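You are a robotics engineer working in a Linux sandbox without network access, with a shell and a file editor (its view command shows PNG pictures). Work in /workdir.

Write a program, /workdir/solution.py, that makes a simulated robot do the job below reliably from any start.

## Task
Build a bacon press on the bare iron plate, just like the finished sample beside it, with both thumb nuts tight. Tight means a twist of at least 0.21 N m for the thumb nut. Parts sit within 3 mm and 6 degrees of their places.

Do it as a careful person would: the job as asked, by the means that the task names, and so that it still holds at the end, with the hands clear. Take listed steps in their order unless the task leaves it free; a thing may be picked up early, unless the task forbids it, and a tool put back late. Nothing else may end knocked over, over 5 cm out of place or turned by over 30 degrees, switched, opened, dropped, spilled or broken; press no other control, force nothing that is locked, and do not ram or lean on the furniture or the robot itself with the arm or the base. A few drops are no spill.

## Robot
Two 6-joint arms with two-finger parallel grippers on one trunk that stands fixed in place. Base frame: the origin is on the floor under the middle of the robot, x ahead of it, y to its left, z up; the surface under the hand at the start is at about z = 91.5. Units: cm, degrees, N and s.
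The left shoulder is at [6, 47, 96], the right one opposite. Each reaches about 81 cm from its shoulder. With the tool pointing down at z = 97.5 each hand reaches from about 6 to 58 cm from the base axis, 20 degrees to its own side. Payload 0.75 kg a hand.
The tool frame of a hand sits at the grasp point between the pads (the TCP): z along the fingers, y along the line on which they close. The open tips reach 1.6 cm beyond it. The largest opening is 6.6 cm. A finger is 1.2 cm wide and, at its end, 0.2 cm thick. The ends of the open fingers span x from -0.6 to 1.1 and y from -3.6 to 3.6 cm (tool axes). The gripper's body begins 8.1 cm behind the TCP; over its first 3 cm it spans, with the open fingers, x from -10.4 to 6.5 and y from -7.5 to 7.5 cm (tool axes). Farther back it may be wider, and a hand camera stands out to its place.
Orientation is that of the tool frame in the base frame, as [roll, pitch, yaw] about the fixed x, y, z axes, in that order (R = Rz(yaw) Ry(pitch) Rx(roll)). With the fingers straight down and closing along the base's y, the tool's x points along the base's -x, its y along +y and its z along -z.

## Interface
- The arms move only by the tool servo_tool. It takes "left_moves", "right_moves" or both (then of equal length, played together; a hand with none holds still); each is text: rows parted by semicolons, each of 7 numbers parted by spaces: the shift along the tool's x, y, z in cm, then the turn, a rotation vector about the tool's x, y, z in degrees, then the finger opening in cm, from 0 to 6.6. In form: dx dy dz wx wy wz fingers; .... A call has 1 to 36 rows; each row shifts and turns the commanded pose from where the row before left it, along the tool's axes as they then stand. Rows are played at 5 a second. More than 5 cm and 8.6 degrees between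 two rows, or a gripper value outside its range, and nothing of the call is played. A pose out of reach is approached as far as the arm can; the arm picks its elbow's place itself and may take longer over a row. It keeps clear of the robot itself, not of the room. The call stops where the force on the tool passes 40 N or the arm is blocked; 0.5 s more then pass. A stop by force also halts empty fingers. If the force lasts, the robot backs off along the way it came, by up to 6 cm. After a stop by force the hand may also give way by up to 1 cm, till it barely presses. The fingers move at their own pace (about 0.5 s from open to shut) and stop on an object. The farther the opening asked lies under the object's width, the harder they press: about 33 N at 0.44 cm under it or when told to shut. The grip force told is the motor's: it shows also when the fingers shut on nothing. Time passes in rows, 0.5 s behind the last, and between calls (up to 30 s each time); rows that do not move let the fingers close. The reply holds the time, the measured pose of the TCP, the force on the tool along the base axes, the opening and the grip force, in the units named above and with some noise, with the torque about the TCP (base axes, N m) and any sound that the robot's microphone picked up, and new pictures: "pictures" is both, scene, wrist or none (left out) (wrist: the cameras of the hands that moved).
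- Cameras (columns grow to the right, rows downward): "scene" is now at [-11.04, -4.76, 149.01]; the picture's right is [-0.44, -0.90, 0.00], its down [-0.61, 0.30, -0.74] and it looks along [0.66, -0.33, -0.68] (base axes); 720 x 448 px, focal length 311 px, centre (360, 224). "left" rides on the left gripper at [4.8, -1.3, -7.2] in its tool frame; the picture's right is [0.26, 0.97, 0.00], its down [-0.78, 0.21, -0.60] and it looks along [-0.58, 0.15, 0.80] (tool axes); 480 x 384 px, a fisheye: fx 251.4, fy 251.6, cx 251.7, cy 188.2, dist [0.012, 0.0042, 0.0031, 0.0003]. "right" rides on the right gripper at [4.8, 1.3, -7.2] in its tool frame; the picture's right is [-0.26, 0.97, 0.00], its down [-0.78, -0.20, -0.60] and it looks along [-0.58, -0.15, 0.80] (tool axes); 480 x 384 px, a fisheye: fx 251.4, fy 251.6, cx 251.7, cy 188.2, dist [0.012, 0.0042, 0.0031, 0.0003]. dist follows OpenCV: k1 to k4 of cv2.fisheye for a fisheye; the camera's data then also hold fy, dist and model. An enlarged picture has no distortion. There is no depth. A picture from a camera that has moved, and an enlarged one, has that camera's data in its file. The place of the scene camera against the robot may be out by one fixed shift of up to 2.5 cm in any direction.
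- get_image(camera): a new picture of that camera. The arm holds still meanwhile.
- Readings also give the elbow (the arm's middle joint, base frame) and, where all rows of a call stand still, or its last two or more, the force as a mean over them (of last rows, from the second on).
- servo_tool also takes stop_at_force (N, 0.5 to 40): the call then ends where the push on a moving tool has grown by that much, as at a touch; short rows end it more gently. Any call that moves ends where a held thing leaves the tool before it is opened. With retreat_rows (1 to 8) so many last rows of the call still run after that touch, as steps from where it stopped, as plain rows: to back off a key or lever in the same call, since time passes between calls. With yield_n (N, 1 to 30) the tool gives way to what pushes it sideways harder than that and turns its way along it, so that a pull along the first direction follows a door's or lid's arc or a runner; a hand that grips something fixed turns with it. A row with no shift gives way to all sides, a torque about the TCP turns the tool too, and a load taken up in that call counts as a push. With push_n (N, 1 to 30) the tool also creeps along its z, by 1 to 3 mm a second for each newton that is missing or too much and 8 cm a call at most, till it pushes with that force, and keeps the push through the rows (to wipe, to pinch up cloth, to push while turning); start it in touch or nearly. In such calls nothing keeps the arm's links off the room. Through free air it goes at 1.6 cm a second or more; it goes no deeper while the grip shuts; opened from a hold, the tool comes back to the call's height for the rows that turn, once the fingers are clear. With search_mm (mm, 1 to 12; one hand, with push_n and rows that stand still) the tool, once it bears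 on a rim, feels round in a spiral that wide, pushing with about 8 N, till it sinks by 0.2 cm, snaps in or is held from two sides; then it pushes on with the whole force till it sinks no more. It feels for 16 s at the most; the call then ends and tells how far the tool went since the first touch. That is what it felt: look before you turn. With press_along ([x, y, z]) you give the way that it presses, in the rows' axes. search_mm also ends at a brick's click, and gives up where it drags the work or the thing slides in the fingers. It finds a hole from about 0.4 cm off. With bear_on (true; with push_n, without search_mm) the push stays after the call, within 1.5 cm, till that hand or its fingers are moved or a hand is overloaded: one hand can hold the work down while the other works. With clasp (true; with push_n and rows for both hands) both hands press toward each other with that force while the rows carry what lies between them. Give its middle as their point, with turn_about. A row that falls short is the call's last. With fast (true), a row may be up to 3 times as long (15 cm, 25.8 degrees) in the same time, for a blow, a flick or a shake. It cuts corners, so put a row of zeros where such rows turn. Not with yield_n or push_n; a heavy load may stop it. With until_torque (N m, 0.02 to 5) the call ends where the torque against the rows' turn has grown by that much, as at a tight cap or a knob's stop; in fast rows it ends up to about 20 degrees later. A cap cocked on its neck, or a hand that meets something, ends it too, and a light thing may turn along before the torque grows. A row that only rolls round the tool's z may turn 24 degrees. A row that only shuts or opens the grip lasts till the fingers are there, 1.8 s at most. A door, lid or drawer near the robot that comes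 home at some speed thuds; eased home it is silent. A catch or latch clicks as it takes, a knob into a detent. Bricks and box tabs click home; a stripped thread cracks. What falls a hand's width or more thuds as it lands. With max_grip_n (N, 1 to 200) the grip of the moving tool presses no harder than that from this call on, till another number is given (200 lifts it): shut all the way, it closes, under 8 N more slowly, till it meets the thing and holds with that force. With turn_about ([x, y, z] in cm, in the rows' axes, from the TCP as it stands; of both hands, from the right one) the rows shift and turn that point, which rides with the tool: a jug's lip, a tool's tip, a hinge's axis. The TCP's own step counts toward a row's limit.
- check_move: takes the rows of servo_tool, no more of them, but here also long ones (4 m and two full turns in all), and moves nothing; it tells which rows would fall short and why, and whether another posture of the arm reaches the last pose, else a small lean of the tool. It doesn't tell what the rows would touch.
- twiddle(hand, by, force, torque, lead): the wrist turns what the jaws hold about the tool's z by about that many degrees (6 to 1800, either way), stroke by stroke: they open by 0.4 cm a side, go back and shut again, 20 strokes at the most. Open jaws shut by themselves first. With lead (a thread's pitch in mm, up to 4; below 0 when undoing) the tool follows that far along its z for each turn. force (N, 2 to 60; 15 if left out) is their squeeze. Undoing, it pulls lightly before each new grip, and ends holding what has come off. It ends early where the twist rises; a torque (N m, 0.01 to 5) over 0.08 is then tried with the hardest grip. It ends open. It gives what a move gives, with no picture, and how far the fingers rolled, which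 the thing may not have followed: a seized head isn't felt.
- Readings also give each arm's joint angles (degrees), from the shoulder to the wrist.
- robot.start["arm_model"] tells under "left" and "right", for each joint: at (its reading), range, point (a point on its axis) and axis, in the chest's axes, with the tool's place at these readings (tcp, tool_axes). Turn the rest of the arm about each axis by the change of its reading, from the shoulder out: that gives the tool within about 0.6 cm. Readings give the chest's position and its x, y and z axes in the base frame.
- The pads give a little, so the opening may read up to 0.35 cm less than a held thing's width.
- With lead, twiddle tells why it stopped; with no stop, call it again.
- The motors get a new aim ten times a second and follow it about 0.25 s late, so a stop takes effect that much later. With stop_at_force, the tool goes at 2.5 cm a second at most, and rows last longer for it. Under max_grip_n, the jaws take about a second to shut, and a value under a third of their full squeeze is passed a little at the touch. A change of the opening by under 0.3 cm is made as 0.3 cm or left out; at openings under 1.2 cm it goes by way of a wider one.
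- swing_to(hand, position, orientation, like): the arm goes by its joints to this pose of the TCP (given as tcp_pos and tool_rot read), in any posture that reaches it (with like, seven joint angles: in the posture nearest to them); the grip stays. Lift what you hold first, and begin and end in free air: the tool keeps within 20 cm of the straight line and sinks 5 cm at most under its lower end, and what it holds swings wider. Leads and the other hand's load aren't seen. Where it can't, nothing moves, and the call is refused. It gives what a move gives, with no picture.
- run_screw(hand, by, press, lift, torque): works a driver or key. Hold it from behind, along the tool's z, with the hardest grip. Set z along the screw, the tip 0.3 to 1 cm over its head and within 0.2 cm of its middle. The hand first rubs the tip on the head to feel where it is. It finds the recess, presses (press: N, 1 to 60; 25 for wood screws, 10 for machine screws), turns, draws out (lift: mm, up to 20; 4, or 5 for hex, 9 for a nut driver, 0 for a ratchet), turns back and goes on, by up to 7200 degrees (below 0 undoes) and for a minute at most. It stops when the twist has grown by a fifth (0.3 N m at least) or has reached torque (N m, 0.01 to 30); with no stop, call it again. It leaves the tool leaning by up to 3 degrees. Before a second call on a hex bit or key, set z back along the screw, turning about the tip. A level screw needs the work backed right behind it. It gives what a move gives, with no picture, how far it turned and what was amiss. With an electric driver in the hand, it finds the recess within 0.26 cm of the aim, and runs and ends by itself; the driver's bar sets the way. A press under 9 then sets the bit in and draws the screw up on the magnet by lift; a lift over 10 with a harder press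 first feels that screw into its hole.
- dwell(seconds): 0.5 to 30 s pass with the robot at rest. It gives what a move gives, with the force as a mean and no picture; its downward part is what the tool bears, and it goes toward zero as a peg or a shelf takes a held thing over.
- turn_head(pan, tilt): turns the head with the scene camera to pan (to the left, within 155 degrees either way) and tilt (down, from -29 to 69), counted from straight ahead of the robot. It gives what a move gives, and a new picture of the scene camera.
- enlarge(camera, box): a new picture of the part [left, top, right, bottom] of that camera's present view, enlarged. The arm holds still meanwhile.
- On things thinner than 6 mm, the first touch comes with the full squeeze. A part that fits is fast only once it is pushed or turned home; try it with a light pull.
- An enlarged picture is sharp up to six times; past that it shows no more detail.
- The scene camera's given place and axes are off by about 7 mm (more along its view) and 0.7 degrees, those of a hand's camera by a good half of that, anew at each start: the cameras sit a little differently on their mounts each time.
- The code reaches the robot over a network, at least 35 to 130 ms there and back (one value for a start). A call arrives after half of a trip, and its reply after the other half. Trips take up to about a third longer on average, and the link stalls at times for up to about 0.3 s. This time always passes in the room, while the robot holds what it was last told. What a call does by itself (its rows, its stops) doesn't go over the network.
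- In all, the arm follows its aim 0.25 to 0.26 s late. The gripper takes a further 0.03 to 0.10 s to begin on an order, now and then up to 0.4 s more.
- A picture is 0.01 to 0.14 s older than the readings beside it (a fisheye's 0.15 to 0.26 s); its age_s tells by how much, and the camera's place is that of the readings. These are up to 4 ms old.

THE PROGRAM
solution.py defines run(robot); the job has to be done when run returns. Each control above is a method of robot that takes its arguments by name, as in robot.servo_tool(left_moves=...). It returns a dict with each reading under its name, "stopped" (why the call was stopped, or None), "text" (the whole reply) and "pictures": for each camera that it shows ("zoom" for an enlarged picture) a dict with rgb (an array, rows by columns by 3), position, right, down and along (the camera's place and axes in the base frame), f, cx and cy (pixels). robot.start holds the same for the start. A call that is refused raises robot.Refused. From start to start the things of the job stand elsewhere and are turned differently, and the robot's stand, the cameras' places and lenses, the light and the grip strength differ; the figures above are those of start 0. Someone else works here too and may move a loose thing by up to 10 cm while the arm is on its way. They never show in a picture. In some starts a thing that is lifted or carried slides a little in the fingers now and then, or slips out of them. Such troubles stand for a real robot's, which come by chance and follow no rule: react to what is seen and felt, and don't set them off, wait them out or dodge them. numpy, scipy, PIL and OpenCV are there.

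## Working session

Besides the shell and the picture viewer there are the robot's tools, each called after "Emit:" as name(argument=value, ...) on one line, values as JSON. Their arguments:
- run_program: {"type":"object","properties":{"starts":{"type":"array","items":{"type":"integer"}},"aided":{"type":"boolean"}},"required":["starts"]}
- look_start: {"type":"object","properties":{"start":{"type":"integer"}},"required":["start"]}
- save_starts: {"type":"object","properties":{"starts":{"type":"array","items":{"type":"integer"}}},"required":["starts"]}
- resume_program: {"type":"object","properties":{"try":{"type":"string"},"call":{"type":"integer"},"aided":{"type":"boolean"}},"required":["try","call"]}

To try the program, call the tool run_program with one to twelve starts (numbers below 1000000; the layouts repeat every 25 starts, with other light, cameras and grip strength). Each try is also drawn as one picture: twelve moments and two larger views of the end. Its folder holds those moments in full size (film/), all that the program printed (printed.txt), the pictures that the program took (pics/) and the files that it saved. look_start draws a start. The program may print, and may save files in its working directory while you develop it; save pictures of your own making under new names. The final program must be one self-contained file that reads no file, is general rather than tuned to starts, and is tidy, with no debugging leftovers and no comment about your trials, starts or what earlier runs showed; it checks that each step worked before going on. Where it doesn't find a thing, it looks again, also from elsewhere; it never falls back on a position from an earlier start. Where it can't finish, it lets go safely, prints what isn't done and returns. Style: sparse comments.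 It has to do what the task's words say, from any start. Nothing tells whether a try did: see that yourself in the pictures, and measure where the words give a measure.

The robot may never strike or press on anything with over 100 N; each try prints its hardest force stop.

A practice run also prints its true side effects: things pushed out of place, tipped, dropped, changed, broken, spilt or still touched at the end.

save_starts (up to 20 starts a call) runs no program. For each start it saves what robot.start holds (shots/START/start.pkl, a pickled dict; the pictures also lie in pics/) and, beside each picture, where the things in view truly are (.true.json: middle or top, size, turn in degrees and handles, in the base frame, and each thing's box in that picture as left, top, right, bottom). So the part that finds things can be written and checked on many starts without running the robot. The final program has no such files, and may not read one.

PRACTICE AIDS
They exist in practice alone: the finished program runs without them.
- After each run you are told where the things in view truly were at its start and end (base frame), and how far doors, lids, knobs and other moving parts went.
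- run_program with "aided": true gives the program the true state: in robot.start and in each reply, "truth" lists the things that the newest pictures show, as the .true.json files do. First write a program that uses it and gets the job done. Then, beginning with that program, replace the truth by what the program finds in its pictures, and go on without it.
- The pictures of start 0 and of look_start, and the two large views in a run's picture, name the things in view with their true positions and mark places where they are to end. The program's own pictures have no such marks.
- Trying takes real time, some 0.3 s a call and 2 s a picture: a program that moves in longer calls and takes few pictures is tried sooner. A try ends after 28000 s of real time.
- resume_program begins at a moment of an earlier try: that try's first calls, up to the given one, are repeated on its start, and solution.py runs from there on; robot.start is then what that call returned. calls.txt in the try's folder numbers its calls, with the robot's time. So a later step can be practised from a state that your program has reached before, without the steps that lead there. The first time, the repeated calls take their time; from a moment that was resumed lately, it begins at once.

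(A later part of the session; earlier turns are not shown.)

```bash
cd /workdir && ls && wc -l src/*.py && cat src/a_geom.py src/b_vision.py
```

```text
__pycache__
an1.py
an2.pkl
an2.py
an3.py
an4.py
an5.py
an6.py
an7.py
an8.py
dev.py
ed.py
harness.py
kin.py
lib0.py
lib1.py
lib2.py
mont.py
mt.py
pics
runs
shots
solution.py
src
start0
t1.py
t2.py
t3.py
t4.py
t5.py
tab.py
top.py
  202 src/a_geom.py
  163 src/b_vision.py
   73 src/c_belief.py
  190 src/d_arm.py
  120 src/e_survey.py
  139 src/f_watch.py
  195 src/g_plan.py
  248 src/h_build.py
 1330 total
"""Builds the bacon press with a self-calibrating two-arm robot. Units: cm and radians."""
from collections import namedtuple

import cv2
import numpy as np
from scipy.spatial.transform import Rotation

DEG = np.pi / 180
TABLE = 91.5
UP = np.array([0.0, 0.0, 1.0])


class Setback(Exception):
    """A step went wrong and may be tried again."""


class Hopeless(Exception):
    """The job cannot be finished."""


# ---------------------------------------------------------------- geometry

def rot(v):
    return cv2.Rodrigues(np.asarray(v, float))[0]


def unrot(R):
    w = np.array([R[2, 1] - R[1, 2], R[0, 2] - R[2, 0], R[1, 0] - R[0, 1]]) / 2
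    s, c = np.linalg.norm(w), (np.trace(R) - 1) / 2
    if c < -0.9:
        return Rotation.from_matrix(R).as_rotvec()
    return w if s < 1e-9 else w * np.arctan2(s, c) / s


def pose(p=(0, 0, 0), R=None):
    T = np.eye(4)
    T[:3, 3] = p
    if R is not None:
        T[:3, :3] = R
    return T


def inv(T):
    return pose(-T[:3, :3].T @ T[:3, 3], T[:3, :3].T)


def step(twist):
    return pose(twist[:3], rot(twist[3:]))


def between(A, B):
    """The twist, in A's axes, that leads from pose A to pose B."""
    D = inv(A) @ B
    return np.r_[D[:3, 3], unrot(D[:3, :3])]


def apply(T, X):
    return np.asarray(X) @ T[:3, :3].T + T[:3, 3]


def flat(xy, yaw=0.0, z=TABLE):
    return pose((xy[0], xy[1], z), rot(UP * yaw))


def shifted(T, d):
    return pose(T[:3, 3] + d, T[:3, :3])


def yaw_of(T):
    return np.arctan2(T[1, 0], T[0, 0])


def heading(v):
    return np.arctan2(v[1], v[0])


def unit(a):
    return np.array([np.cos(a), np.sin(a)])


def wrap(a, period=2 * np.pi):
    return (a + period / 2) % period - period / 2


def facing(yaw, lean=0.0, tilt=0.0):
    """Tool axes: fingers down, the hand camera looking along yaw, fingers leaning that way and tilted to its left."""
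    return rot(UP * yaw) @ rot([tilt, 0, 0]) @ rot([0, -lean, 0]) @ np.diag([-1.0, 1.0, -1.0])


# ---------------------------------------------------------------- shapes

STUD_X, STUD_TOP, SLAB = 4.75, 10.9, 1.2
FINGER_TIP = 1.6


def outline(length, width, r, z, x=0.0):
    """A closed rectangle with rounded corners at height z."""
    points = [[x + sx * (length / 2 - r) + r * np.cos(a), sy * (width / 2 - r) + r * np.sin(a), z]
              for k, (sx, sy) in enumerate(((1, 1), (-1, 1), (-1, -1), (1, -1)))
              for a in np.linspace(k, k + 1, 7 if r else 1) * np.pi / 2]
    return np.array(points + points[:1])


def ring(r, z, x=0.0):
    a = np.linspace(0, 2 * np.pi, 33)
    return np.c_[x + r * np.cos(a), r * np.sin(a), np.full(len(a), z)]


class Block:
    """An upright box with rounded corners, for clearances and for what hides the view."""

    def __init__(self, length, width, r, height, x=0.0):
        self.core, self.r, self.height, self.x = np.array([length, width]) / 2 - r, r, height, x
        self.solid = np.vstack([outline(length, width, r, z, x) for z in (0, height)])

    def distance(self, X):
        side = np.linalg.norm(np.maximum(np.abs(X[..., :2] - [self.x, 0]) - self.core, 0), axis=-1) - self.r
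        above = X[..., 2] - self.height
        return np.hypot(np.maximum(side, 0), np.maximum(above, 0)) + np.minimum(np.maximum(side, above), 0)


class Shape:
    """Convex solids that give silhouettes, and lines drawn on the upper side."""

    def __init__(self, size, solids, lines=(), corner=0.0):
        self.length, self.width, self.height = size
        self.solids, self.lines = [np.vstack(s) for s in solids], list(lines)
        self.round, self.stack = self.length == self.width, []
        self.blocks = [Block(self.length, self.width, self.width / 2 if self.round else corner, self.height)]
        half = np.array([self.length, self.width]) / 2
        spread = np.vstack([ring(half[0], 0)[:32:4]] if self.round else
                           [np.linspace([-half[0], y, 0], [half[0], y, 0], 11) for y in (-half[1], 0, half[1])])
        self.foot = np.vstack([spread, np.zeros(3)])


def bar(width, height, edge=0.0):
    holes = [ring(0.39, height, x) for x in (-STUD_X, STUD_X)]
    if not edge:
        top = outline(13.5, width, 0, height)
        return Shape((13.5, width, height), [[outline(13.5, width, 0, 0), top]], holes + [top])
    layers = []
    for a in np.linspace(0, np.pi / 2, 5):
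        cut, drop = edge * (1 - np.cos(a)), edge * (1 - np.sin(a))
        layers += [outline(13.5 - 2 * cut, width - 2 * cut, edge - cut + 0.01, z) for z in (drop, height - drop)]
    return Shape((13.5, width, height), [layers], holes)


def sleeve(r, height):
    layers = [ring(r - 0.05, 0), ring(r, 0.05), ring(r, height - 0.05), ring(r - 0.05, height)]
    return Shape((2 * r, 2 * r, height), [layers], [ring(0.48, height), ring(0.35, height - 0.12), layers[-1]])


def plate(stack=SLAB):
    """The iron plate, with parts stacked on it up to the given height."""
    slab = [outline(17, 9.5, 1.2, 0), outline(17, 9.5, 1.2, SLAB - 0.1), outline(16.8, 9.3, 1.1, SLAB)]
    studs = [[ring(0.3, stack, x), ring(0.3, STUD_TOP - 0.15, x), ring(0.2, STUD_TOP, x)]
             for x in (-STUD_X, STUD_X) if stack < STUD_TOP - 0.5]
    shape = Shape((17, 9.5, SLAB), [slab] + studs, corner=1.2)
    shape.blocks += [Block(0.6, 0.6, 0.3, STUD_TOP, x) for x in (-STUD_X, STUD_X)]
    shape.stack = [Block(13.5, width, 0, min(stack, top)) for width, top in ((5.2, 2.4), (3.6, 6.1), (2.8, 12))
                   if stack > SLAB]
    shape.blocks += shape.stack
    return shape


SHAPES = {
    'plate': plate(), 'sample': plate(11.2),
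    'weight': bar(5.2, 1.2), 'shield': bar(3.6, 1.0), 'grip': bar(2.8, 2.0, 0.5),
    'spacer': sleeve(0.95, 3.4), 'ferrule': sleeve(1.05, 1.6),
    'nut': Shape((2.8, 2.8, 1.5), [[ring(1.35, 0.5), ring(1.35, 1.42), ring(1.3, 1.5)]],
                 [ring(0.34, 1.5), ring(1.3, 1.5)]),
}


def finger(sign, opening, z):
    """Corners of a finger's section at depth z of the tool frame: outer and inner front, inner and outer back."""
    up = FINGER_TIP - z
    front, back = 0.9 + 0.19 * up, -0.13 - 0.36 * up
    inner, outer = sign * (opening / 2 + 0.098 * up), sign * (opening / 2 + 0.1 + 0.45 * up)
    return np.array([[front, outer, z], [front, inner, z], [back, inner, z], [back, outer, z]])


def finger_solid(sign, opening):
    knuckle = [[x, sign * (opening / 2 + 3.5), -5.5] for x in (-2, 3.2)]
    return np.vstack([finger(sign, opening, FINGER_TIP), finger(sign, opening, -5.5), knuckle])


def finger_edges(opening):
    lines = [np.vstack([finger(s, opening, -3)[0], finger(s, opening, FINGER_TIP)[:3], finger(s, opening, -3)[2]])
             for s in (-1, 1)]
    return Shape((opening, 1, 0), [], lines)


def lattice(low, high, gap):
    axes = [np.linspace(a, b, int(np.ceil((b - a) / gap)) + 1) for a, b in zip(low, high)]
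    return np.stack(np.meshgrid(*axes, indexing='ij'), -1).reshape(-1, len(axes))


GRIPPER_BODY = np.vstack([lattice((-10.4, -7.5, -8.1), (6.5, 7.5, -8.1), 1.3),
                          lattice((-10.4, -7.5, -11), (6.5, 7.5, -11), 2.5),
                          lattice((4.0, -2, -6.8), (5.8, 2, -6.8), 1.3),
                          lattice((-5, -4, -21), (5, 4, -14), 4)])


# ---------------------------------------------------------------- pictures

def camera_pose(picture):
    axes = Rotation.from_matrix(np.c_[picture['right'], picture['down'], picture['along']])
    return pose(picture['position'], axes.as_matrix())


class View:
    """A picture, with its lens and the edges in it."""

    def __init__(self, picture):
        self.rgb = picture['rgb']
        self.f, self.centre = picture['f'], np.array([picture['cx'], picture['cy']]) - 0.5
        self.dist = picture.get('dist')
        self.size = np.array(self.rgb.shape[1::-1])
        self.tone = cv2.GaussianBlur(16 * np.sqrt(self.rgb.astype(np.float32) + 8), (0, 0), 0.7)
        self.maps = {}

    def pixels(self, X):
        if self.dist is None:
            return self.centre + self.f * X[..., :2] / np.maximum(X[..., 2:], 0.3)
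        r = np.linalg.norm(X[..., :2], axis=-1, keepdims=True) + 1e-9
        a = np.arctan2(r, X[..., 2:])
        return self.centre + self.f * X[..., :2] / r * a * np.polyval(np.r_[self.dist[::-1], 1], a * a)

    def rays(self, U):
        return np.c_[(np.atleast_2d(U) - self.centre) / self.f, np.ones(len(np.atleast_2d(U)))]

    def inside(self, U, margin=3):
        return np.all((U > margin) & (U < self.size - 1 - margin), axis=-1)

    def sample(self, image, U):
        U = U.astype(np.float32)
        return cv2.remap(image, U[..., 0], U[..., 1], cv2.INTER_LINEAR, borderMode=cv2.BORDER_REPLICATE)

    def edge_maps(self, spread):
        """Edge strength in 8 directions, widened to the given number of pixels."""
        if spread not in self.maps:
            gx, gy = (cv2.Sobel(self.tone, -1, *d, scale=1 / 8) for d in ((1, 0), (0, 1)))
            g = np.sqrt((gx ** 2 + gy ** 2).mean(2))
            sharp = np.maximum(g - 0.7 * cv2.GaussianBlur(g, (0, 0), 3), 0)
            angle = np.arctan2(2 * (gx * gy).sum(2), (gx ** 2 - gy ** 2).sum(2)) / 2
            maps = [sharp / (sharp + 1.5) * np.cos(angle - k * np.pi / 8) ** 8 for k in range(8)]
            maps = [cv2.dilate(m.astype(np.float32), np.ones((spread, spread))) for m in maps]
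            self.maps[spread] = np.array([cv2.GaussianBlur(m, (0, 0), 0.3 * spread + 0.3) for m in maps])
        return self.maps[spread]

    def cover(self, solids, grow=3):
        """Mask of what convex solids (in camera axes) hide."""
        mask = np.zeros(self.rgb.shape[:2], np.uint8)
        for X in solids:
            X = X[X[:, 2] > 0.3]
            if len(X) > 2:
                hull = cv2.convexHull(np.clip(self.pixels(X), -2e4, 2e4).astype(np.int32))
                cv2.fillConvexPoly(mask, hull, 1)
        return cv2.dilate(mask, np.ones((2 * grow + 1,) * 2)) > 0


def silhouette(solid, T):
    X = apply(T, solid)
    d = X.mean(0) / np.linalg.norm(X.mean(0))
    a = np.cross(d, [0, 1, 0])
    plane = np.c_[X @ a, X @ np.cross(d, a)] / np.maximum(X @ d, 0.1)[:, None]
    order = cv2.convexHull((plane * 1000).astype(np.float32), returnPoints=False).ravel()
    return solid[np.r_[order, order[0]]]


def contour(view, shape, T, hidden=None, count=240):
    """Points on the edges that the view should show, with their pixels, normals and motion per twist."""
    lines = [silhouette(s, T) for s in shape.solids]
    if inv(T)[2, 3] > shape.height or not shape.solids:
        lines += shape.lines
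    A, B = np.vstack([c[:-1] for c in lines]), np.vstack([c[1:] for c in lines])
    ends = [np.clip(view.pixels(apply(T, X)), -view.size, 2 * view.size) for X in (A, B)]
    run = np.r_[0, np.cumsum(np.linalg.norm(ends[1] - ends[0], axis=1) + 1e-9)]
    gap = max(2.0, run[-1] / count)
    at = np.arange(gap / 2, run[-1], gap)
    i = np.searchsorted(run, at) - 1
    along = B[i] - A[i]
    X = A[i] + along * ((at - run[i]) / (run[i + 1] - run[i]))[:, None]
    U = view.pixels(apply(T, X))
    t = view.pixels(apply(T, X + 0.01 * along)) - U
    N = np.c_[t[:, 1], -t[:, 0]] / (np.linalg.norm(t, axis=1, keepdims=True) + 1e-12)
    ok = view.inside(U) & (apply(T, X)[:, 2] > 1)
    if hidden is not None:
        ok[ok] = ~hidden(apply(T, X[ok]), tuple(U[ok, ::-1].T.astype(int)))
    X, U, N = X[ok], U[ok], N[ok]
    J = np.stack([view.pixels(apply(T @ step(e), X)) - U for e in 1e-4 * np.eye(6)], -1) / 1e-4
    return U, N, J, ok.mean() if len(ok) else 0.0


def root(cov):
    value, vector = np.linalg.eigh(cov)
    return vector * np.sqrt(np.maximum(value, 0))


def rough_match(view, U, N, J, L):
    """Grid search along the three most uncertain ways in which the contour can move."""
    _, size, ways = np.linalg.svd(np.einsum('ni,nij->nj', N, J) @ L / np.sqrt(len(U) / 2), full_matrices=False)
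    size, ways = size[:3], ways[:3]
    if size[0] < 1.2:
        return np.zeros(6), 2.0
    spread = 3
    while np.prod(2 * np.ceil(3 * size / spread) + 1) > 15000:
        spread += 2
    axes = [np.arange(-int(3 * s / spread + 0.5), int(3 * s / spread + 0.5) + 1) * spread / max(s, 1e-6) for s in size]
    Z = np.stack(np.meshgrid(*axes), -1).reshape(-1, 3)
    Z = Z[(Z ** 2).sum(1) < 11]
    some = slice(None, None, max(1, len(U) // 110))
    V = U[some] + np.einsum('nij,kj->kni', J[some] @ L @ ways.T, Z)
    V = np.clip(V + 0.5, 0, view.size - 1).astype(int)
    bins = np.round(np.arctan2(N[some, 1], N[some, 0]) / (np.pi / 8)).astype(int) % 8
    score = view.edge_maps(spread)[bins, V[..., 1], V[..., 0]].mean(1) - 0.004 * (Z ** 2).sum(1)
    return L @ ways.T @ Z[score.argmax()], float(spread)


def edge_peaks(view, U, N, reach):
    """Offsets and strengths of the edges that cross each normal."""
    offsets = np.arange(-reach - 1, reach + 1.1, 0.5)
    line = U[:, None] + offsets[:, None] * N[:, None]
    side = np.c_[-N[:, 1], N[:, 0]][:, None]
    left, middle, right = (view.sample(view.tone, line + k * side) for k in (-1.0, 0.0, 1.0))
    tone = (left + middle + right) / 3
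    g = np.sqrt(((tone[:, 2:] - tone[:, :-2]) ** 2).mean(2))
    across = np.sqrt(((right - left)[:, 2:-2] ** 2).mean(2)) / 2
    a, b, c = g[:, :-2], g[:, 1:-1], g[:, 2:]
    peak = (b > a) & (b >= c) & (across < 0.6 * b + 0.3)
    place = offsets[2:-2] + 0.25 * (a - c) / np.minimum(a - 2 * b + c, -1e-6)
    b = np.maximum(b - 0.8, 0)
    return np.where(peak, place, 0), np.where(peak, b / (b + 3), 0)


class Sighting:
    """A shape fitted to a view: its pose T there, and the evidence as a quadratic (H, g) about T."""

    def __init__(self, view, shape, T0, cov, hidden=None):
        self.T, self.score, self.seen = T0, 0.0, 0.0
        self.H, self.g = np.zeros((6, 6)), np.zeros(6)
        L = root(cov)
        U, N, J, _ = contour(view, shape, T0, hidden)
        if len(U) < 20:
            return
        twist, width = rough_match(view, U, N, J, L)
        for width in (1.5 * width, max(0.6 * width, 1.5), 1.0):
            T = T0 @ step(twist)
            U, N, J, self.seen = contour(view, shape, T, hidden)
            if len(U) < 20:
                return
            place, strength = edge_peaks(view, U, N, np.ceil(2.5 * width))
            A, move, n = np.einsum('ni,nij->nj', N, J), np.zeros(6), np.arange(len(U))
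            for w in width * np.array([1.0, 0.85, 0.7, 0.6]):
                fit = strength * np.exp(-0.5 * ((place - (A @ move)[:, None]) / w) ** 2)
                best = fit.argmax(1)
                weight = fit[n, best] * min(1.0, 60 / len(U)) / (0.7 * w) ** 2
                H, g = A.T @ (A * weight[:, None]), A.T @ (weight * place[n, best])
                z = np.linalg.solve(np.eye(6) + L.T @ H @ L, L.T @ (g + H @ twist))
                move = L @ z - twist
            twist = twist + move
        self.T, self.H, self.g = T0 @ step(twist), H, g - H @ move
        self.score = float((strength * np.exp(-0.5 * (place - (A @ move)[:, None]) ** 2)).max(1).mean())
        self.points = U + N * (A @ move)[:, None], fit[n, best]
```

```bash
cd /workdir && cat src/c_belief.py src/d_arm.py
```

```text
# ---------------------------------------------------------------- estimates

def nudged(value, twist):
    return value @ step(twist) if value.ndim == 2 else value + twist


class Belief:
    """Poses and joint offsets, six numbers each, with their common covariance (a Kalman filter)."""

    def __init__(self):
        self.value, self.slot, self.P = {}, {}, np.zeros((0, 0))

    def reset(self, key, value, sigma):
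        if key not in self.slot:
            self.slot[key] = len(self.P) + np.arange(6)
            self.P = np.pad(self.P, (0, 6))
        self.P[self.slot[key]] = self.P[:, self.slot[key]] = 0
        self.value[key] = value
        self.loosen(key, sigma)

    def loosen(self, key, sigma):
        self.P[self.slot[key], self.slot[key]] += np.square(sigma)

    def predict(self, model):
        T, J = model(self.value), np.zeros((6, len(self.P)))
        for key, slot in self.slot.items():
            for i, e in zip(slot, 1e-5 * np.eye(6)):
                J[:, i] = between(T, model({**self.value, key: nudged(self.value[key], e)})) / 1e-5
        return T, J

    def update(self, model, sighting, floor):
        """Takes in a sighting of model(values), trusting it no further than the covariance floor."""
        soften = np.linalg.inv(np.eye(6) + sighting.H @ floor)
        H, g = soften @ sighting.H, soften @ sighting.g
        before, change = self.value, np.zeros(len(self.P))
        for _ in range(2):
            T, J = self.predict(model)
            gain = self.P @ J.T @ np.linalg.inv(np.eye(6) + H @ J @ self.P @ J.T)
            change = gain @ (g - H @ (between(sighting.T, T) - J @ change))
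            self.value = {key: nudged(before[key], change[slot]) for key, slot in self.slot.items()}
        self.P = self.P - gain @ H @ J @ self.P
        self.P = (self.P + self.P.T) / 2


def on_top(spread, turn):
    """Doubt about a thing that stands on a level surface."""
    return np.array([spread, spread, 0, 0, 0, turn * DEG])


class Thing:
    """Something whose pose is kept in the belief, relative to what carries it (a hand, the plate or nothing)."""

    def __init__(self, belief, kind):
        self.belief, self.kind, self.shape = belief, kind, SHAPES[kind]
        self.known, self.carrier = False, None

    def put(self, T, sigma, carrier=None):
        self.known, self.carrier = True, carrier
        self.belief.reset(self, T, sigma * np.r_[np.ones(5), not self.shape.round])

    def locate(self, values=None):
        values = values or self.belief.value
        return self.carrier.locate(values) @ values[self] if self.carrier else values[self]

    @property
    def xy(self):
        return self.locate()[:2, 3]

    def distance(self, X):
        X = apply(inv(self.locate()), X)
        return np.min([block.distance(X) for block in self.shape.blocks], axis=0)


# ---------------------------------------------------------------- arms

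JOINTS = [0, 1, 3, 4, 5, 6]
STICKING = np.array([[-0.12, 0, -0.3, -0.12, -0.35, -0.15], [0.12, 0.15, 0.65, 0.12, 0.15, 0.15]]) * DEG
SAG = 0.048 * DEG  # what the shoulder needs on top of that to lift the arm, for each cm of reach
SPARED = np.array([0, 0.6, 0, 0.3, 0, 0]) * DEG  # smaller moves of these joints are left to the others
STRAIGHTEST = 38 * DEG


def about_y(a):
    return np.array([[np.cos(a), 0, np.sin(a)], [0, 1, 0], [-np.sin(a), 0, np.cos(a)]])


def about_z(a):
    return np.array([[np.cos(a), -np.sin(a), 0], [np.sin(a), np.cos(a), 0], [0, 0, 1]])


class Arm:
    """One arm. q is what the motors read, order is what they were told, locate() is where the tool truly is."""

    def __init__(self, robot, side, belief):
        self.robot, self.side, self.belief = robot, side, belief
        start, model = robot.start, robot.start['arm_model'][side]
        points, angles = np.array(model['point']), np.array(model['at']) * DEG
        self.shoulder = points[1] + start['chest position']
        upper = about_z(-heading(points[5] - points[1])) @ (points[3] - points[1])
        self.bend = np.arctan2(upper[0], upper[2]) - angles[1]
        self.upper, self.fore, self.hand = np.linalg.norm([upper, points[5] - points[3], model['tcp'] - points[5]], axis=1)
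        self.limits = (np.array(model['range'])[JOINTS] + [5, -5]) * DEG
        self.limits[2:5] = [STRAIGHTEST, self.limits[2, 1]], [-80 * DEG, 80 * DEG], [20 * DEG, self.limits[4, 1]]
        self.read(start)
        self.order, self.opening = self.q.copy(), self.width
        self.learnt = np.zeros((2, 6))
        self.held, self.lean, self.calibrated = None, 0.0, False
        self.home = pose(self.shoulder + [24, 0, 23], facing(0))

        self.lens = View(start['pictures'][side])
        self.mount, self.offsets, self.base = ((side, name) for name in ('mount', 'offsets', 'base'))
        self.told_mount = inv(self.forward(self.q)) @ camera_pose(start['pictures'][side])
        belief.reset(self.mount, self.told_mount, [0.4] * 3 + [0.3 * DEG] * 3)
        belief.reset(self.offsets, np.zeros(6), np.array([1, 1, 1, 2.5, 2.5, 3]) * DEG)
        belief.reset(self.base, pose(), [0.2, 0.2, 0.3] + [0.05 * DEG] * 3)

    def forward(self, q):
        turn, fore = about_z(q[0]), about_y(q[1] + q[2])
        wrist = self.shoulder + turn @ (self.upper * about_y(q[1] + self.bend)[:, 2] + self.fore * fore[:, 2])
        R = turn @ fore @ about_z(q[3]) @ about_y(q[4]) @ about_z(q[5])
        return pose(wrist + self.hand * R[:, 2], R)

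    def backward(self, T):
        w = T[:3, 3] - self.hand * T[:3, 2] - self.shoulder
        d, pitch = np.linalg.norm(w), np.arctan2(np.hypot(w[0], w[1]), w[2])
        above, below = (np.arccos(np.clip((a * a + d * d - b * b) / (2 * a * d), -1, 1))
                        for a, b in ((self.upper, self.fore), (self.fore, self.upper)))
        R = (about_z(heading(w)) @ about_y(pitch + below)).T @ T[:3, :3]
        return np.array([heading(w), pitch - above - self.bend, above + below + self.bend,
                         heading(R[:, 2]), np.arccos(np.clip(R[2, 2], -1, 1)), np.arctan2(R[2, 1], -R[2, 0])])

    def locate(self, values=None, q=None):
        values = values or self.belief.value
        return values[self.base] @ self.forward((self.q if q is None else q) + values[self.offsets])

    def camera(self, values=None):
        return self.locate(values) @ (values or self.belief.value)[self.mount]

    def joints_for(self, T):
        return wrap(self.backward(inv(self.belief.value[self.base]) @ T) - self.belief.value[self.offsets])

    def reaches(self, T, spare=0.0):
        q, spare = self.joints_for(T), spare * DEG * np.array([0, 0, 1, 1, 1, 2])
        return bool(np.all((q > self.limits[:, 0] + spare) & (q < self.limits[:, 1] - spare)))

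    def radius(self, xy):
        return np.linalg.norm(np.asarray(xy)[..., :2] - self.shoulder[:2], axis=-1)

    def outward(self, xy):
        return heading(np.asarray(xy)[:2] - self.shoulder[:2])

    def raised(self, T, level):
        """The pose lifted to a level over the table, and drawn in as far as the reach demands."""
        T = shifted(T, UP * max(0.0, TABLE + level - T[2, 3]))
        inward = -np.r_[unit(self.outward(T[:3, 3] - self.hand * T[:3, 2])), 0]
        while self.joints_for(T)[2] < STRAIGHTEST and self.radius(T[:3, 3]) > 20:
            T = shifted(T, 0.5 * inward)
        return T

    def read(self, reply):
        R = Rotation.from_euler('xyz', reply[self.side + '_tool_rot'], degrees=True).as_matrix()
        self.q = self.backward(pose(reply[self.side + '_tcp_pos'], R))
        self.width = reply[self.side + '_gripper_width']
        self.twist = -float(np.dot(reply[self.side + '_ft_torque'], R[:, 2]))

    def picture(self, box=None):
        if box is None:
            picture = self.robot.get_image(camera=self.side)['pictures'][self.side]
        else:
            picture = self.robot.enlarge(camera=self.side, box=[int(v) for v in box])['pictures']['zoom']
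        self.q = self.backward(camera_pose(picture) @ inv(self.told_mount))
        return picture

    def rows_between(self, a, b):
        twist = between(self.forward(a), self.forward(b))
        rolls_only = np.allclose(a[:5], b[:5])
        if np.linalg.norm(twist[:3]) < 4.95 and np.linalg.norm(twist[3:]) < (23.9 if rolls_only else 8.5) * DEG:
            return [np.r_[twist[:3], twist[3:] / DEG, self.opening]]
        return self.rows_between(a, (a + b) / 2) + self.rows_between((a + b) / 2, b)

    def play(self, orders, **options):
        """Sends joint orders as rows. Returns why the arm stopped early, if it did."""
        rows = [row for a, b in zip([self.order] + orders, orders) for row in self.rows_between(a, b)]
        before = self.q
        for i in range(0, len(rows), 36):
            text = ';'.join(' '.join('%.4f' % v for v in row) for row in rows[i:i + 36])
            reply = self.robot.servo_tool(**{self.side + '_moves': text}, **options)
            self.read(reply)
            if reply['stopped']:
                break
        self.order = self.q + self.band(self.q).mean(0) if reply['stopped'] else orders[-1]
        posture = np.abs(self.q - before)[:5].max()
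        self.belief.loosen(self.offsets, np.full(6, 0.1 * DEG) * np.sqrt(posture))
        return reply['stopped']

    def band(self, q):
        """How far ahead each joint must be ordered to move down (first row) or up (second row)."""
        band = STICKING + self.learnt
        band[0, 1] -= SAG * self.radius(self.forward(q)[:3, 3])
        return band

    def follow(self, path, learn=True, **options):
        """Goes through joint positions, ordering each joint as far ahead as its friction needs."""
        lead, way, run = self.order - self.q, np.zeros(6, int), np.zeros(6)
        orders, last = [], self.q
        for q in path:
            moves = np.abs(q - last) > 0.03 * DEG
            turn = np.where(moves, np.sign(q - last), way).astype(int)
            run = np.where(turn == way, run, 0) + np.where(moves, np.abs(q - last), 0)
            way, last = turn, np.where(moves, q, last)
            lead = np.where(way == 0, lead, self.band(q)[(way + 1) // 2, range(6)])
            orders.append(q + lead)
        stopped = self.play(orders + orders[-1:], **options)
        if stopped:
            raise Setback('the %s arm stopped: %s' % (self.side, stopped))
        if learn:
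            miss = np.clip(path[-1] - self.q, -1.5 * DEG, 1.5 * DEG) * (way != 0)
            self.learnt += 0.5 * miss * np.where(np.array([way < 0, way > 0]), 1, 0.7 * (run > 1.5 * DEG))
            middle, spread = self.learnt.mean(0), np.diff(self.learnt, axis=0) / 2
            self.learnt = middle + np.array([[-1], [1]]) * np.clip(spread, *np.outer([-0.1, 0.3], [1, 3, 2, 1, 1, 1]) * DEG)

    def pace(self, a, b, stride):
        """Joint positions on the way from a to b, about a stride of the tool apart."""
        poses = [self.forward(a + (b - a) * t) for t in np.linspace(0, 1, 7)]
        steps = np.array([between(A, B) for A, B in zip(poses, poses[1:])])
        count = 6 * max(np.linalg.norm(steps[:, :3], axis=1).max() / stride,
                        np.linalg.norm(steps[:, 3:], axis=1).max() / (7.5 * DEG))
        return list(np.linspace(a, b, int(np.ceil(count)) + 1)[1:])

    def slide(self, T, stride=1.5, **options):
        """Moves the tool in a straight line."""
        A = self.locate()
        twist = between(A, T)
        count = int(max(1, np.ceil(np.linalg.norm(twist[:3]) / stride), np.ceil(np.linalg.norm(twist[3:]) / (6 * DEG))))
        poses = [A @ step(twist * t) for t in np.linspace(0, 1, count + 1)[1:]]
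        if not all(self.reaches(P, -4) for P in poses):
            raise Setback('a move is out of the %s arm\'s reach' % self.side)
        self.follow([self.joints_for(P) for P in poses], **options)

    def inch(self, T, point, **options):
        """A short, exact move. Returns by how much the given point of the tool misses its place."""
        q = self.joints_for(T)
        spared = np.abs(q - self.q) < SPARED
        at = pose(point)
        J = np.stack([between(T @ at, self.locate(q=q + e) @ at) for e in 1e-4 * np.eye(6)], 1) / 1e-4
        J = J / np.array([0.02, 0.02, 0.04, 0.5 * DEG, 0.5 * DEG, 0.15 * DEG])[:, None]
        q[~spared] += np.linalg.lstsq(J[:, ~spared], J[:, spared] @ (q - self.q)[spared], rcond=None)[0]
        q[spared] = self.q[spared]
        self.follow(self.pace(self.q, q, 0.4) or [q], **options)
        return apply(self.locate(), point) - apply(T, point)

    def settle(self, T, point, across, along=0.25):
        for _ in range(4):
            miss = self.inch(T, point)
            if np.hypot(*miss[:2]) < across and abs(miss[2]) < along:
                break
        return miss

    def grip(self, opening):
        self.opening = opening
        self.play([self.order])
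```

```bash
cd /workdir && cat src/e_survey.py src/f_watch.py
```

```text
# ---------------------------------------------------------------- the view from the head

WORK_LOW, WORK_HIGH = np.array([24.0, -68.0]), np.array([69.0, 38.0])
# Brightness against the table top, and the log ratios of red to green and of green to blue.
COLOURS = {'plate': (0.17, 0.05, 0.06), 'sample': (0.17, 0.05, 0.06), 'weight': (0.35, 0.02, 0.01),
           'shield': (0.41, 0.47, 0.36), 'grip': (0.33, 0.25, 0.23), 'spacer': (0.7, 0.0, 0.0),
           'ferrule': (0.5, 0.2, 0.62), 'nut': (0.46, 0.21, 0.66), 'table': (0.95, 0.0, 0.0)}


def stitched(tiles, f, low, high):
    """One picture, with the table top equally bright all over, from enlarged parts of one view."""
    size = np.ceil((high - low) * f).astype(int)
    rays = low + (lattice((0, 0), size - 1, 1).reshape(*size, 2).swapaxes(0, 1) + 0.5) / f
    total, weights = np.zeros((*size[::-1], 3), np.float32), np.full((*size[::-1], 1), 1e-6, np.float32)
    for tile in tiles:
        view = View(tile)
        U = view.centre + view.f * rays
        rgb = view.sample(view.rgb, U).astype(np.float32)
        weight = np.clip(np.minimum(U, view.size - 1 - U).min(-1, keepdims=True), 0, 30).astype(np.float32)
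        shared = (weight[..., 0] > 0) & (weights[..., 0] > 1)
        gain = (total / weights)[shared].sum() / rgb[shared].sum() if shared.any() else 1.0
        total += gain * rgb * weight
        weights += weight
    rgb = total / weights
    grey = rgb.min(2)
    white = np.median(rgb[grey > 0.8 * np.percentile(grey, 90)], axis=0)
    return {'rgb': rgb * (200 / white), 'f': f, 'cx': -low[0] * f, 'cy': -low[1] * f}


class Overview(View):
    """The stitched picture of the work area, and the search for things in it."""

    def __init__(self, picture, camera):
        super().__init__(picture)
        self.camera = camera
        logs = np.log((cv2.GaussianBlur(self.rgb, (0, 0), 1.0) + 2) / 200)
        self.colour = np.dstack([np.log(np.exp(logs).mean(2)), -np.diff(logs, axis=2)])
        self.bare = cv2.morphologyEx((self.likeness('table') > 0.3).astype(np.uint8), cv2.MORPH_OPEN, np.ones((5, 5)))
        _, labels, stats, _ = cv2.connectedComponentsWithStats(self.bare)
        top = (labels == 1 + stats[1:, cv2.CC_STAT_AREA].argmax()).astype(np.uint8)
        self.table = cv2.fillConvexPoly(np.zeros_like(top), cv2.convexHull(cv2.findNonZero(top)), 1)
        self.unclaimed = self.table > 0

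    def likeness(self, kind):
        if kind not in self.maps:
            bright, red, blue = COLOURS[kind]
            off = (self.colour - [np.log(bright), red, blue]) / [0.27, 0.07 + 0.1 * red, 0.07 + 0.15 * blue]
            self.maps[kind] = np.exp(-0.5 * (off ** 2).sum(2)).astype(np.float32)
        return self.maps[kind]

    def at(self, image, X):
        U = self.pixels(apply(inv(self.camera()), X))
        return self.sample(image, U.reshape(len(X), -1, 2)).reshape(U.shape[:-1]) * self.inside(U, 0)

    def on_table(self, X):
        """Whether points lie on the top; the table's front face looks the same, hence the second test."""
        return (self.at(self.table, X) > 0) & (self.at(self.table, X - 3.5 * UP) > 0)

    def solids(self, blocks, T):
        return [apply(inv(self.camera()) @ T, block.solid) for block in blocks]

    def claim(self, shape, T):
        self.unclaimed &= ~self.cover(self.solids(shape.blocks, T), 2)

    def fit(self, kind, shape, T, sigma):
        """The sighting of a shape near the pose T, with its place in the room and its merit."""
        hidden = self.cover(self.solids(shape.stack, T)) | ~self.unclaimed & (self.table > 0)
        found = Sighting(self, shape, inv(self.camera()) @ T, np.diag(sigma ** 2), lambda X, pixels: hidden[pixels])
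        found.place = self.camera() @ found.T
        face = self.cover(self.solids(shape.blocks[:1], found.place), 0) & ~hidden
        colour = self.likeness(kind)[face].mean() if face.any() else 0.0
        found.merit = found.score * min(1.0, colour / 0.35, found.seen / 0.45)
        return found

    def find_long(self, kind, shape):
        """The best sighting of a bar or a plate: a patch of its colour first, then its edges."""
        cell = 1 / 3
        grid = lattice(WORK_LOW, WORK_HIGH, cell)
        grid = np.c_[grid, np.full(len(grid), TABLE + 0.7 * shape.height)].reshape(len(np.unique(grid[:, 0])), -1, 3)
        patch = self.at(self.likeness(kind) * self.unclaimed, grid).astype(np.float32)
        near = lattice((-12, -12), (12, 12), cell).reshape(73, 73, 2)
        yaws, answers = np.arange(0, 180, 7.5) * DEG, []
        for yaw in yaws:
            beyond = (np.abs(near @ about_z(yaw)[:2, :2]) - [shape.length / 2, shape.width / 2]).max(2)
            inner, band = beyond < 0, (beyond > 0.8) & (beyond < 2)
            answers.append(cv2.filter2D(patch, -1, inner / inner.sum() - 0.7 * band / band.sum(),
                                        borderType=cv2.BORDER_CONSTANT))
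        answers, fits = np.array(answers), []
        for _ in range(1 if kind == 'plate' else 2):
            k, i, j = np.unravel_index(answers.argmax(), answers.shape)
            fits.append(self.fit(kind, shape, flat(grid[i, j], yaws[k]), on_top(1.0, 5)))
            answers[:, np.linalg.norm(grid - grid[i, j], axis=2) < 5] = -1
        return max(fits, key=lambda fit: fit.merit)

    def specks(self):
        """Rays to small things that nothing known accounts for."""
        grey = np.float32(self.tone.min(2))
        gx, gy = (cv2.Sobel(grey, -1, *d, scale=1 / 8) * self.unclaimed for d in ((1, 0), (0, 1)))
        size = np.sqrt(gx ** 2 + gy ** 2) + 4
        xx, xy, yy = (cv2.GaussianBlur(a * b / size ** 2, (0, 0), 10) for a, b in ((gx, gx), (gx, gy), (gy, gy)))
        corner = (xx + yy) / 2 - np.hypot((xx - yy) / 2, xy)
        v, u = np.nonzero((corner == cv2.dilate(corner, np.ones((15, 15)))) & (corner > 0.006) & self.unclaimed)
        order = np.argsort(-corner[v, u])[:25]
        return self.rays(np.c_[u, v][order]) @ self.camera()[:3, :3].T

    def find_round(self, kinds):
        """Sightings of small round parts, as (kind, sighting), the best first and none on top of another."""
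        fits, eye = [], self.camera()[:3, 3]
        for ray in self.specks():
            for kind in kinds:
                xy = (eye + ray * (TABLE + 0.7 * SHAPES[kind].height - eye[2]) / ray[2])[:2]
                if np.all((xy > WORK_LOW) & (xy < WORK_HIGH)):
                    fits.append((kind, self.fit(kind, SHAPES[kind], flat(xy), on_top(0.8, 0))))
        best = []
        for kind, fit in sorted(fits, key=lambda pair: -pair[1].merit):
            if fit.merit > 0.42 and all(np.linalg.norm((fit.place - other.place)[:2, 3]) > 1.8 for _, other in best):
                best.append((kind, fit))
        return best


# ---------------------------------------------------------------- keeping track of things

# The stack as on the sample, from below: part, place along the plate, height of its underside.
STEPS = [('weight', 0, 1.2), ('spacer', -STUD_X, 2.4), ('spacer', STUD_X, 2.4), ('shield', 0, 5.1),
         ('ferrule', -STUD_X, 6.1), ('ferrule', STUD_X, 6.1), ('grip', 0, 7.7),
         ('nut', -STUD_X, 9.7), ('nut', STUD_X, 9.7)]


def doubt(T, across, along, turn):
    """The covariance that remains for a pose T in a camera, however well its edges fit."""
    ray = T[:3, :3].T @ T[:3, 3] / np.linalg.norm(T[:3, 3])
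    floor = np.diag([across ** 2] * 3 + [(turn * DEG) ** 2] * 3)
    floor[:3, :3] += along ** 2 * np.outer(ray, ray)
    return floor


class Watcher:
    """Knows where things are, from the head camera and the hand cameras."""

    def __init__(self, robot):
        self.robot, self.belief = robot, Belief()
        self.arms = self.right, self.left = [Arm(robot, side, self.belief) for side in ('right', 'left')]
        self.things = [Thing(self.belief, kind) for kind in ['plate', 'sample'] + [row[0] for row in STEPS]]
        self.plate, self.mounted = self.things[0], []
        picture = robot.turn_head(pan=-10, tilt=45)['pictures']['scene']
        self.head, self.told_head, self.overview = View(picture), camera_pose(picture), None
        self.belief.reset('scene', self.told_head, [1.6] * 3 + [0.7 * DEG] * 3)

    def standing(self, *apart):
        return [thing for thing in self.things if thing.known and thing.carrier not in self.arms and thing not in apart]

    def stack_height(self):
        return max([SLAB] + [row[2] + SHAPES[row[0]].height for row in STEPS[:len(self.mounted)]])

    def survey(self):
        """Looks over the whole work area with the head camera."""
        X = apply(inv(self.told_head), lattice((*WORK_LOW + 2, TABLE), (*WORK_HIGH - 2, TABLE + 2), 200))
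        low, high = (X[:, :2] / X[:, 2:]).min(0), (X[:, :2] / X[:, 2:]).max(0)
        half, tiles = 0.4 * self.head.size / self.head.size[0], []
        for middle in lattice((low + half) / half, (high - half) / half, 1.85) * half:
            U = np.clip(self.head.centre + self.head.f * middle, self.head.f * half, self.head.size - self.head.f * half)
            box = [int(v) for v in np.r_[U - self.head.f * half, U + self.head.f * half]]
            tiles.append(self.robot.enlarge(camera='scene', box=box)['pictures']['zoom'])
        self.overview = Overview(stitched(tiles, 900, low, high), lambda values=None: (values or self.belief.value)['scene'])
        self.search(self.overview, [thing for thing in self.things if thing.carrier is None])

    def search(self, view, things):
        """Finds things again where they were, or else anywhere in the view."""
        shapes = {thing: plate(self.stack_height()) if thing is self.plate else thing.shape for thing in things}
        missing = list(things)

        def accept(thing, found):
            thing.put(found.place, on_top(10, 30))
            self.belief.update(lambda values: inv(view.camera(values)) @ thing.locate(values), found,
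                               doubt(found.T, 0.15, 1.0, 1.0))
            view.claim(shapes[thing], thing.locate())
            missing.remove(thing)

        for thing in sorted((t for t in things if t.known), key=lambda t: t.xy[0]):
            found = view.fit(thing.kind, shapes[thing], thing.locate(), on_top(0.4, 2))
            if found.merit > 0.38:
                accept(thing, found)
        for thing in [t for t in missing if not t.shape.round]:
            found = view.find_long(thing.kind, shapes[thing])
            if thing.known and found.place[:3, 0] @ thing.locate()[:3, 0] < 0:
                found = view.fit(thing.kind, shapes[thing], found.place @ pose(R=about_z(np.pi)), on_top(0.4, 2))
            if found.merit > 0.38:
                accept(thing, found)
        for _ in range(2):
            kinds = sorted({thing.kind for thing in missing if thing.shape.round})
            for kind, found in view.find_round(kinds) if kinds else []:
                alike = [thing for thing in missing if thing.kind == kind]
                if alike:
                    accept(min(alike, key=lambda t: np.linalg.norm(t.xy - found.place[:2, 3]) if t.known else 0), found)

    def screen(self, arm, view, thing):
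        """A test for which points of a thing the hand or other things hide from the hand camera."""
        camera, others = arm.camera(), self.standing(thing)
        solids = [apply(inv(self.belief.value[arm.mount]), finger_solid(s, arm.width)) for s in (-1, 1)]
        if arm.held not in (None, thing):
            solids.append(apply(inv(camera) @ arm.held.locate(), arm.held.shape.blocks[0].solid))
        mask = view.cover(solids, int(view.f / 70))

        def hidden(X, pixels):
            shares = np.maximum(1 - np.arange(0.5, 14, 0.5) / np.linalg.norm(X, axis=1, keepdims=True), 0)
            rays = apply(camera, X[:, None] * shares[..., None])
            return np.any([mask[pixels]] + [other.distance(rays).min(1) < 0.1 for other in others], axis=0)
        return hidden

    def expect(self, arm, thing):
        def model(values):
            return inv(arm.camera(values)) @ thing.locate(values)
        T, J = self.belief.predict(model)
        return model, T, 1.5 ** 2 * J @ self.belief.P @ J.T

    def sight(self, arm, view, thing, least=0.4):
        """Fits a thing in a hand camera's view, and takes that in if the fit is good."""
        model, T, cov = self.expect(arm, thing)
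        distance = np.linalg.norm(T[:3, 3])
        floor = doubt(T, 0.003 * distance, 0.04 * distance / min(thing.shape.length, 6), 2.0 if thing.shape.round else 0.3)
        found = Sighting(view, thing.shape, T, cov + floor, self.screen(arm, view, thing))
        good = found.score > least and found.seen > 0.2
        if good:
            self.belief.update(model, found, floor)
        return good

    def look(self, arm, thing):
        """Takes a picture of a thing, enlarged if it is small, and tells whether it is where it should be."""
        box = None
        if thing.shape.round:
            _, T, cov = self.expect(arm, thing)
            U = arm.lens.pixels(apply(T, thing.shape.blocks[0].solid))
            margin = 8 + 2.5 * arm.lens.f * np.sqrt(np.trace(cov[:3, :3])) / np.linalg.norm(T[:3, 3])
            half = np.clip(np.ptp(U, axis=0).max() / 2 + margin, 50, 130)
            middle = np.clip(U.mean(0), half, arm.lens.size - half)
            box = np.r_[middle - half, middle + half]
        return self.sight(arm, View(arm.picture(box)), thing)

    def look_around(self, arm):
        """Learns the arm's errors from all that its camera shows. Returns how many things that was."""
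        view, eye = View(arm.picture()), arm.camera()[:3, 3]
        near = [thing for thing in self.standing() if np.linalg.norm(thing.xy - eye[:2]) < 42]
        count = 0
        for thing in sorted(near, key=lambda t: (t.shape.round, np.linalg.norm(t.xy - eye[:2]))):
            middle = arm.lens.pixels(apply(inv(arm.camera()), thing.locate()[:3, 3]))
            if thing.kind != 'sample' and view.inside(middle, 35) and (count or not thing.shape.round):
                count += self.sight(arm, view, thing, 0.5)
        return count

    def look_at_fingers(self, arm):
        def model(values):
            return inv(values[arm.mount])
        T, J = self.belief.predict(model)
        found = Sighting(View(arm.picture()), finger_edges(arm.width), T, 1.5 ** 2 * J @ self.belief.P @ J.T)
        if found.score > 0.55:
            self.belief.update(model, found, doubt(T, 0.05, 0.12, 0.6))
        return found.score > 0.55
```

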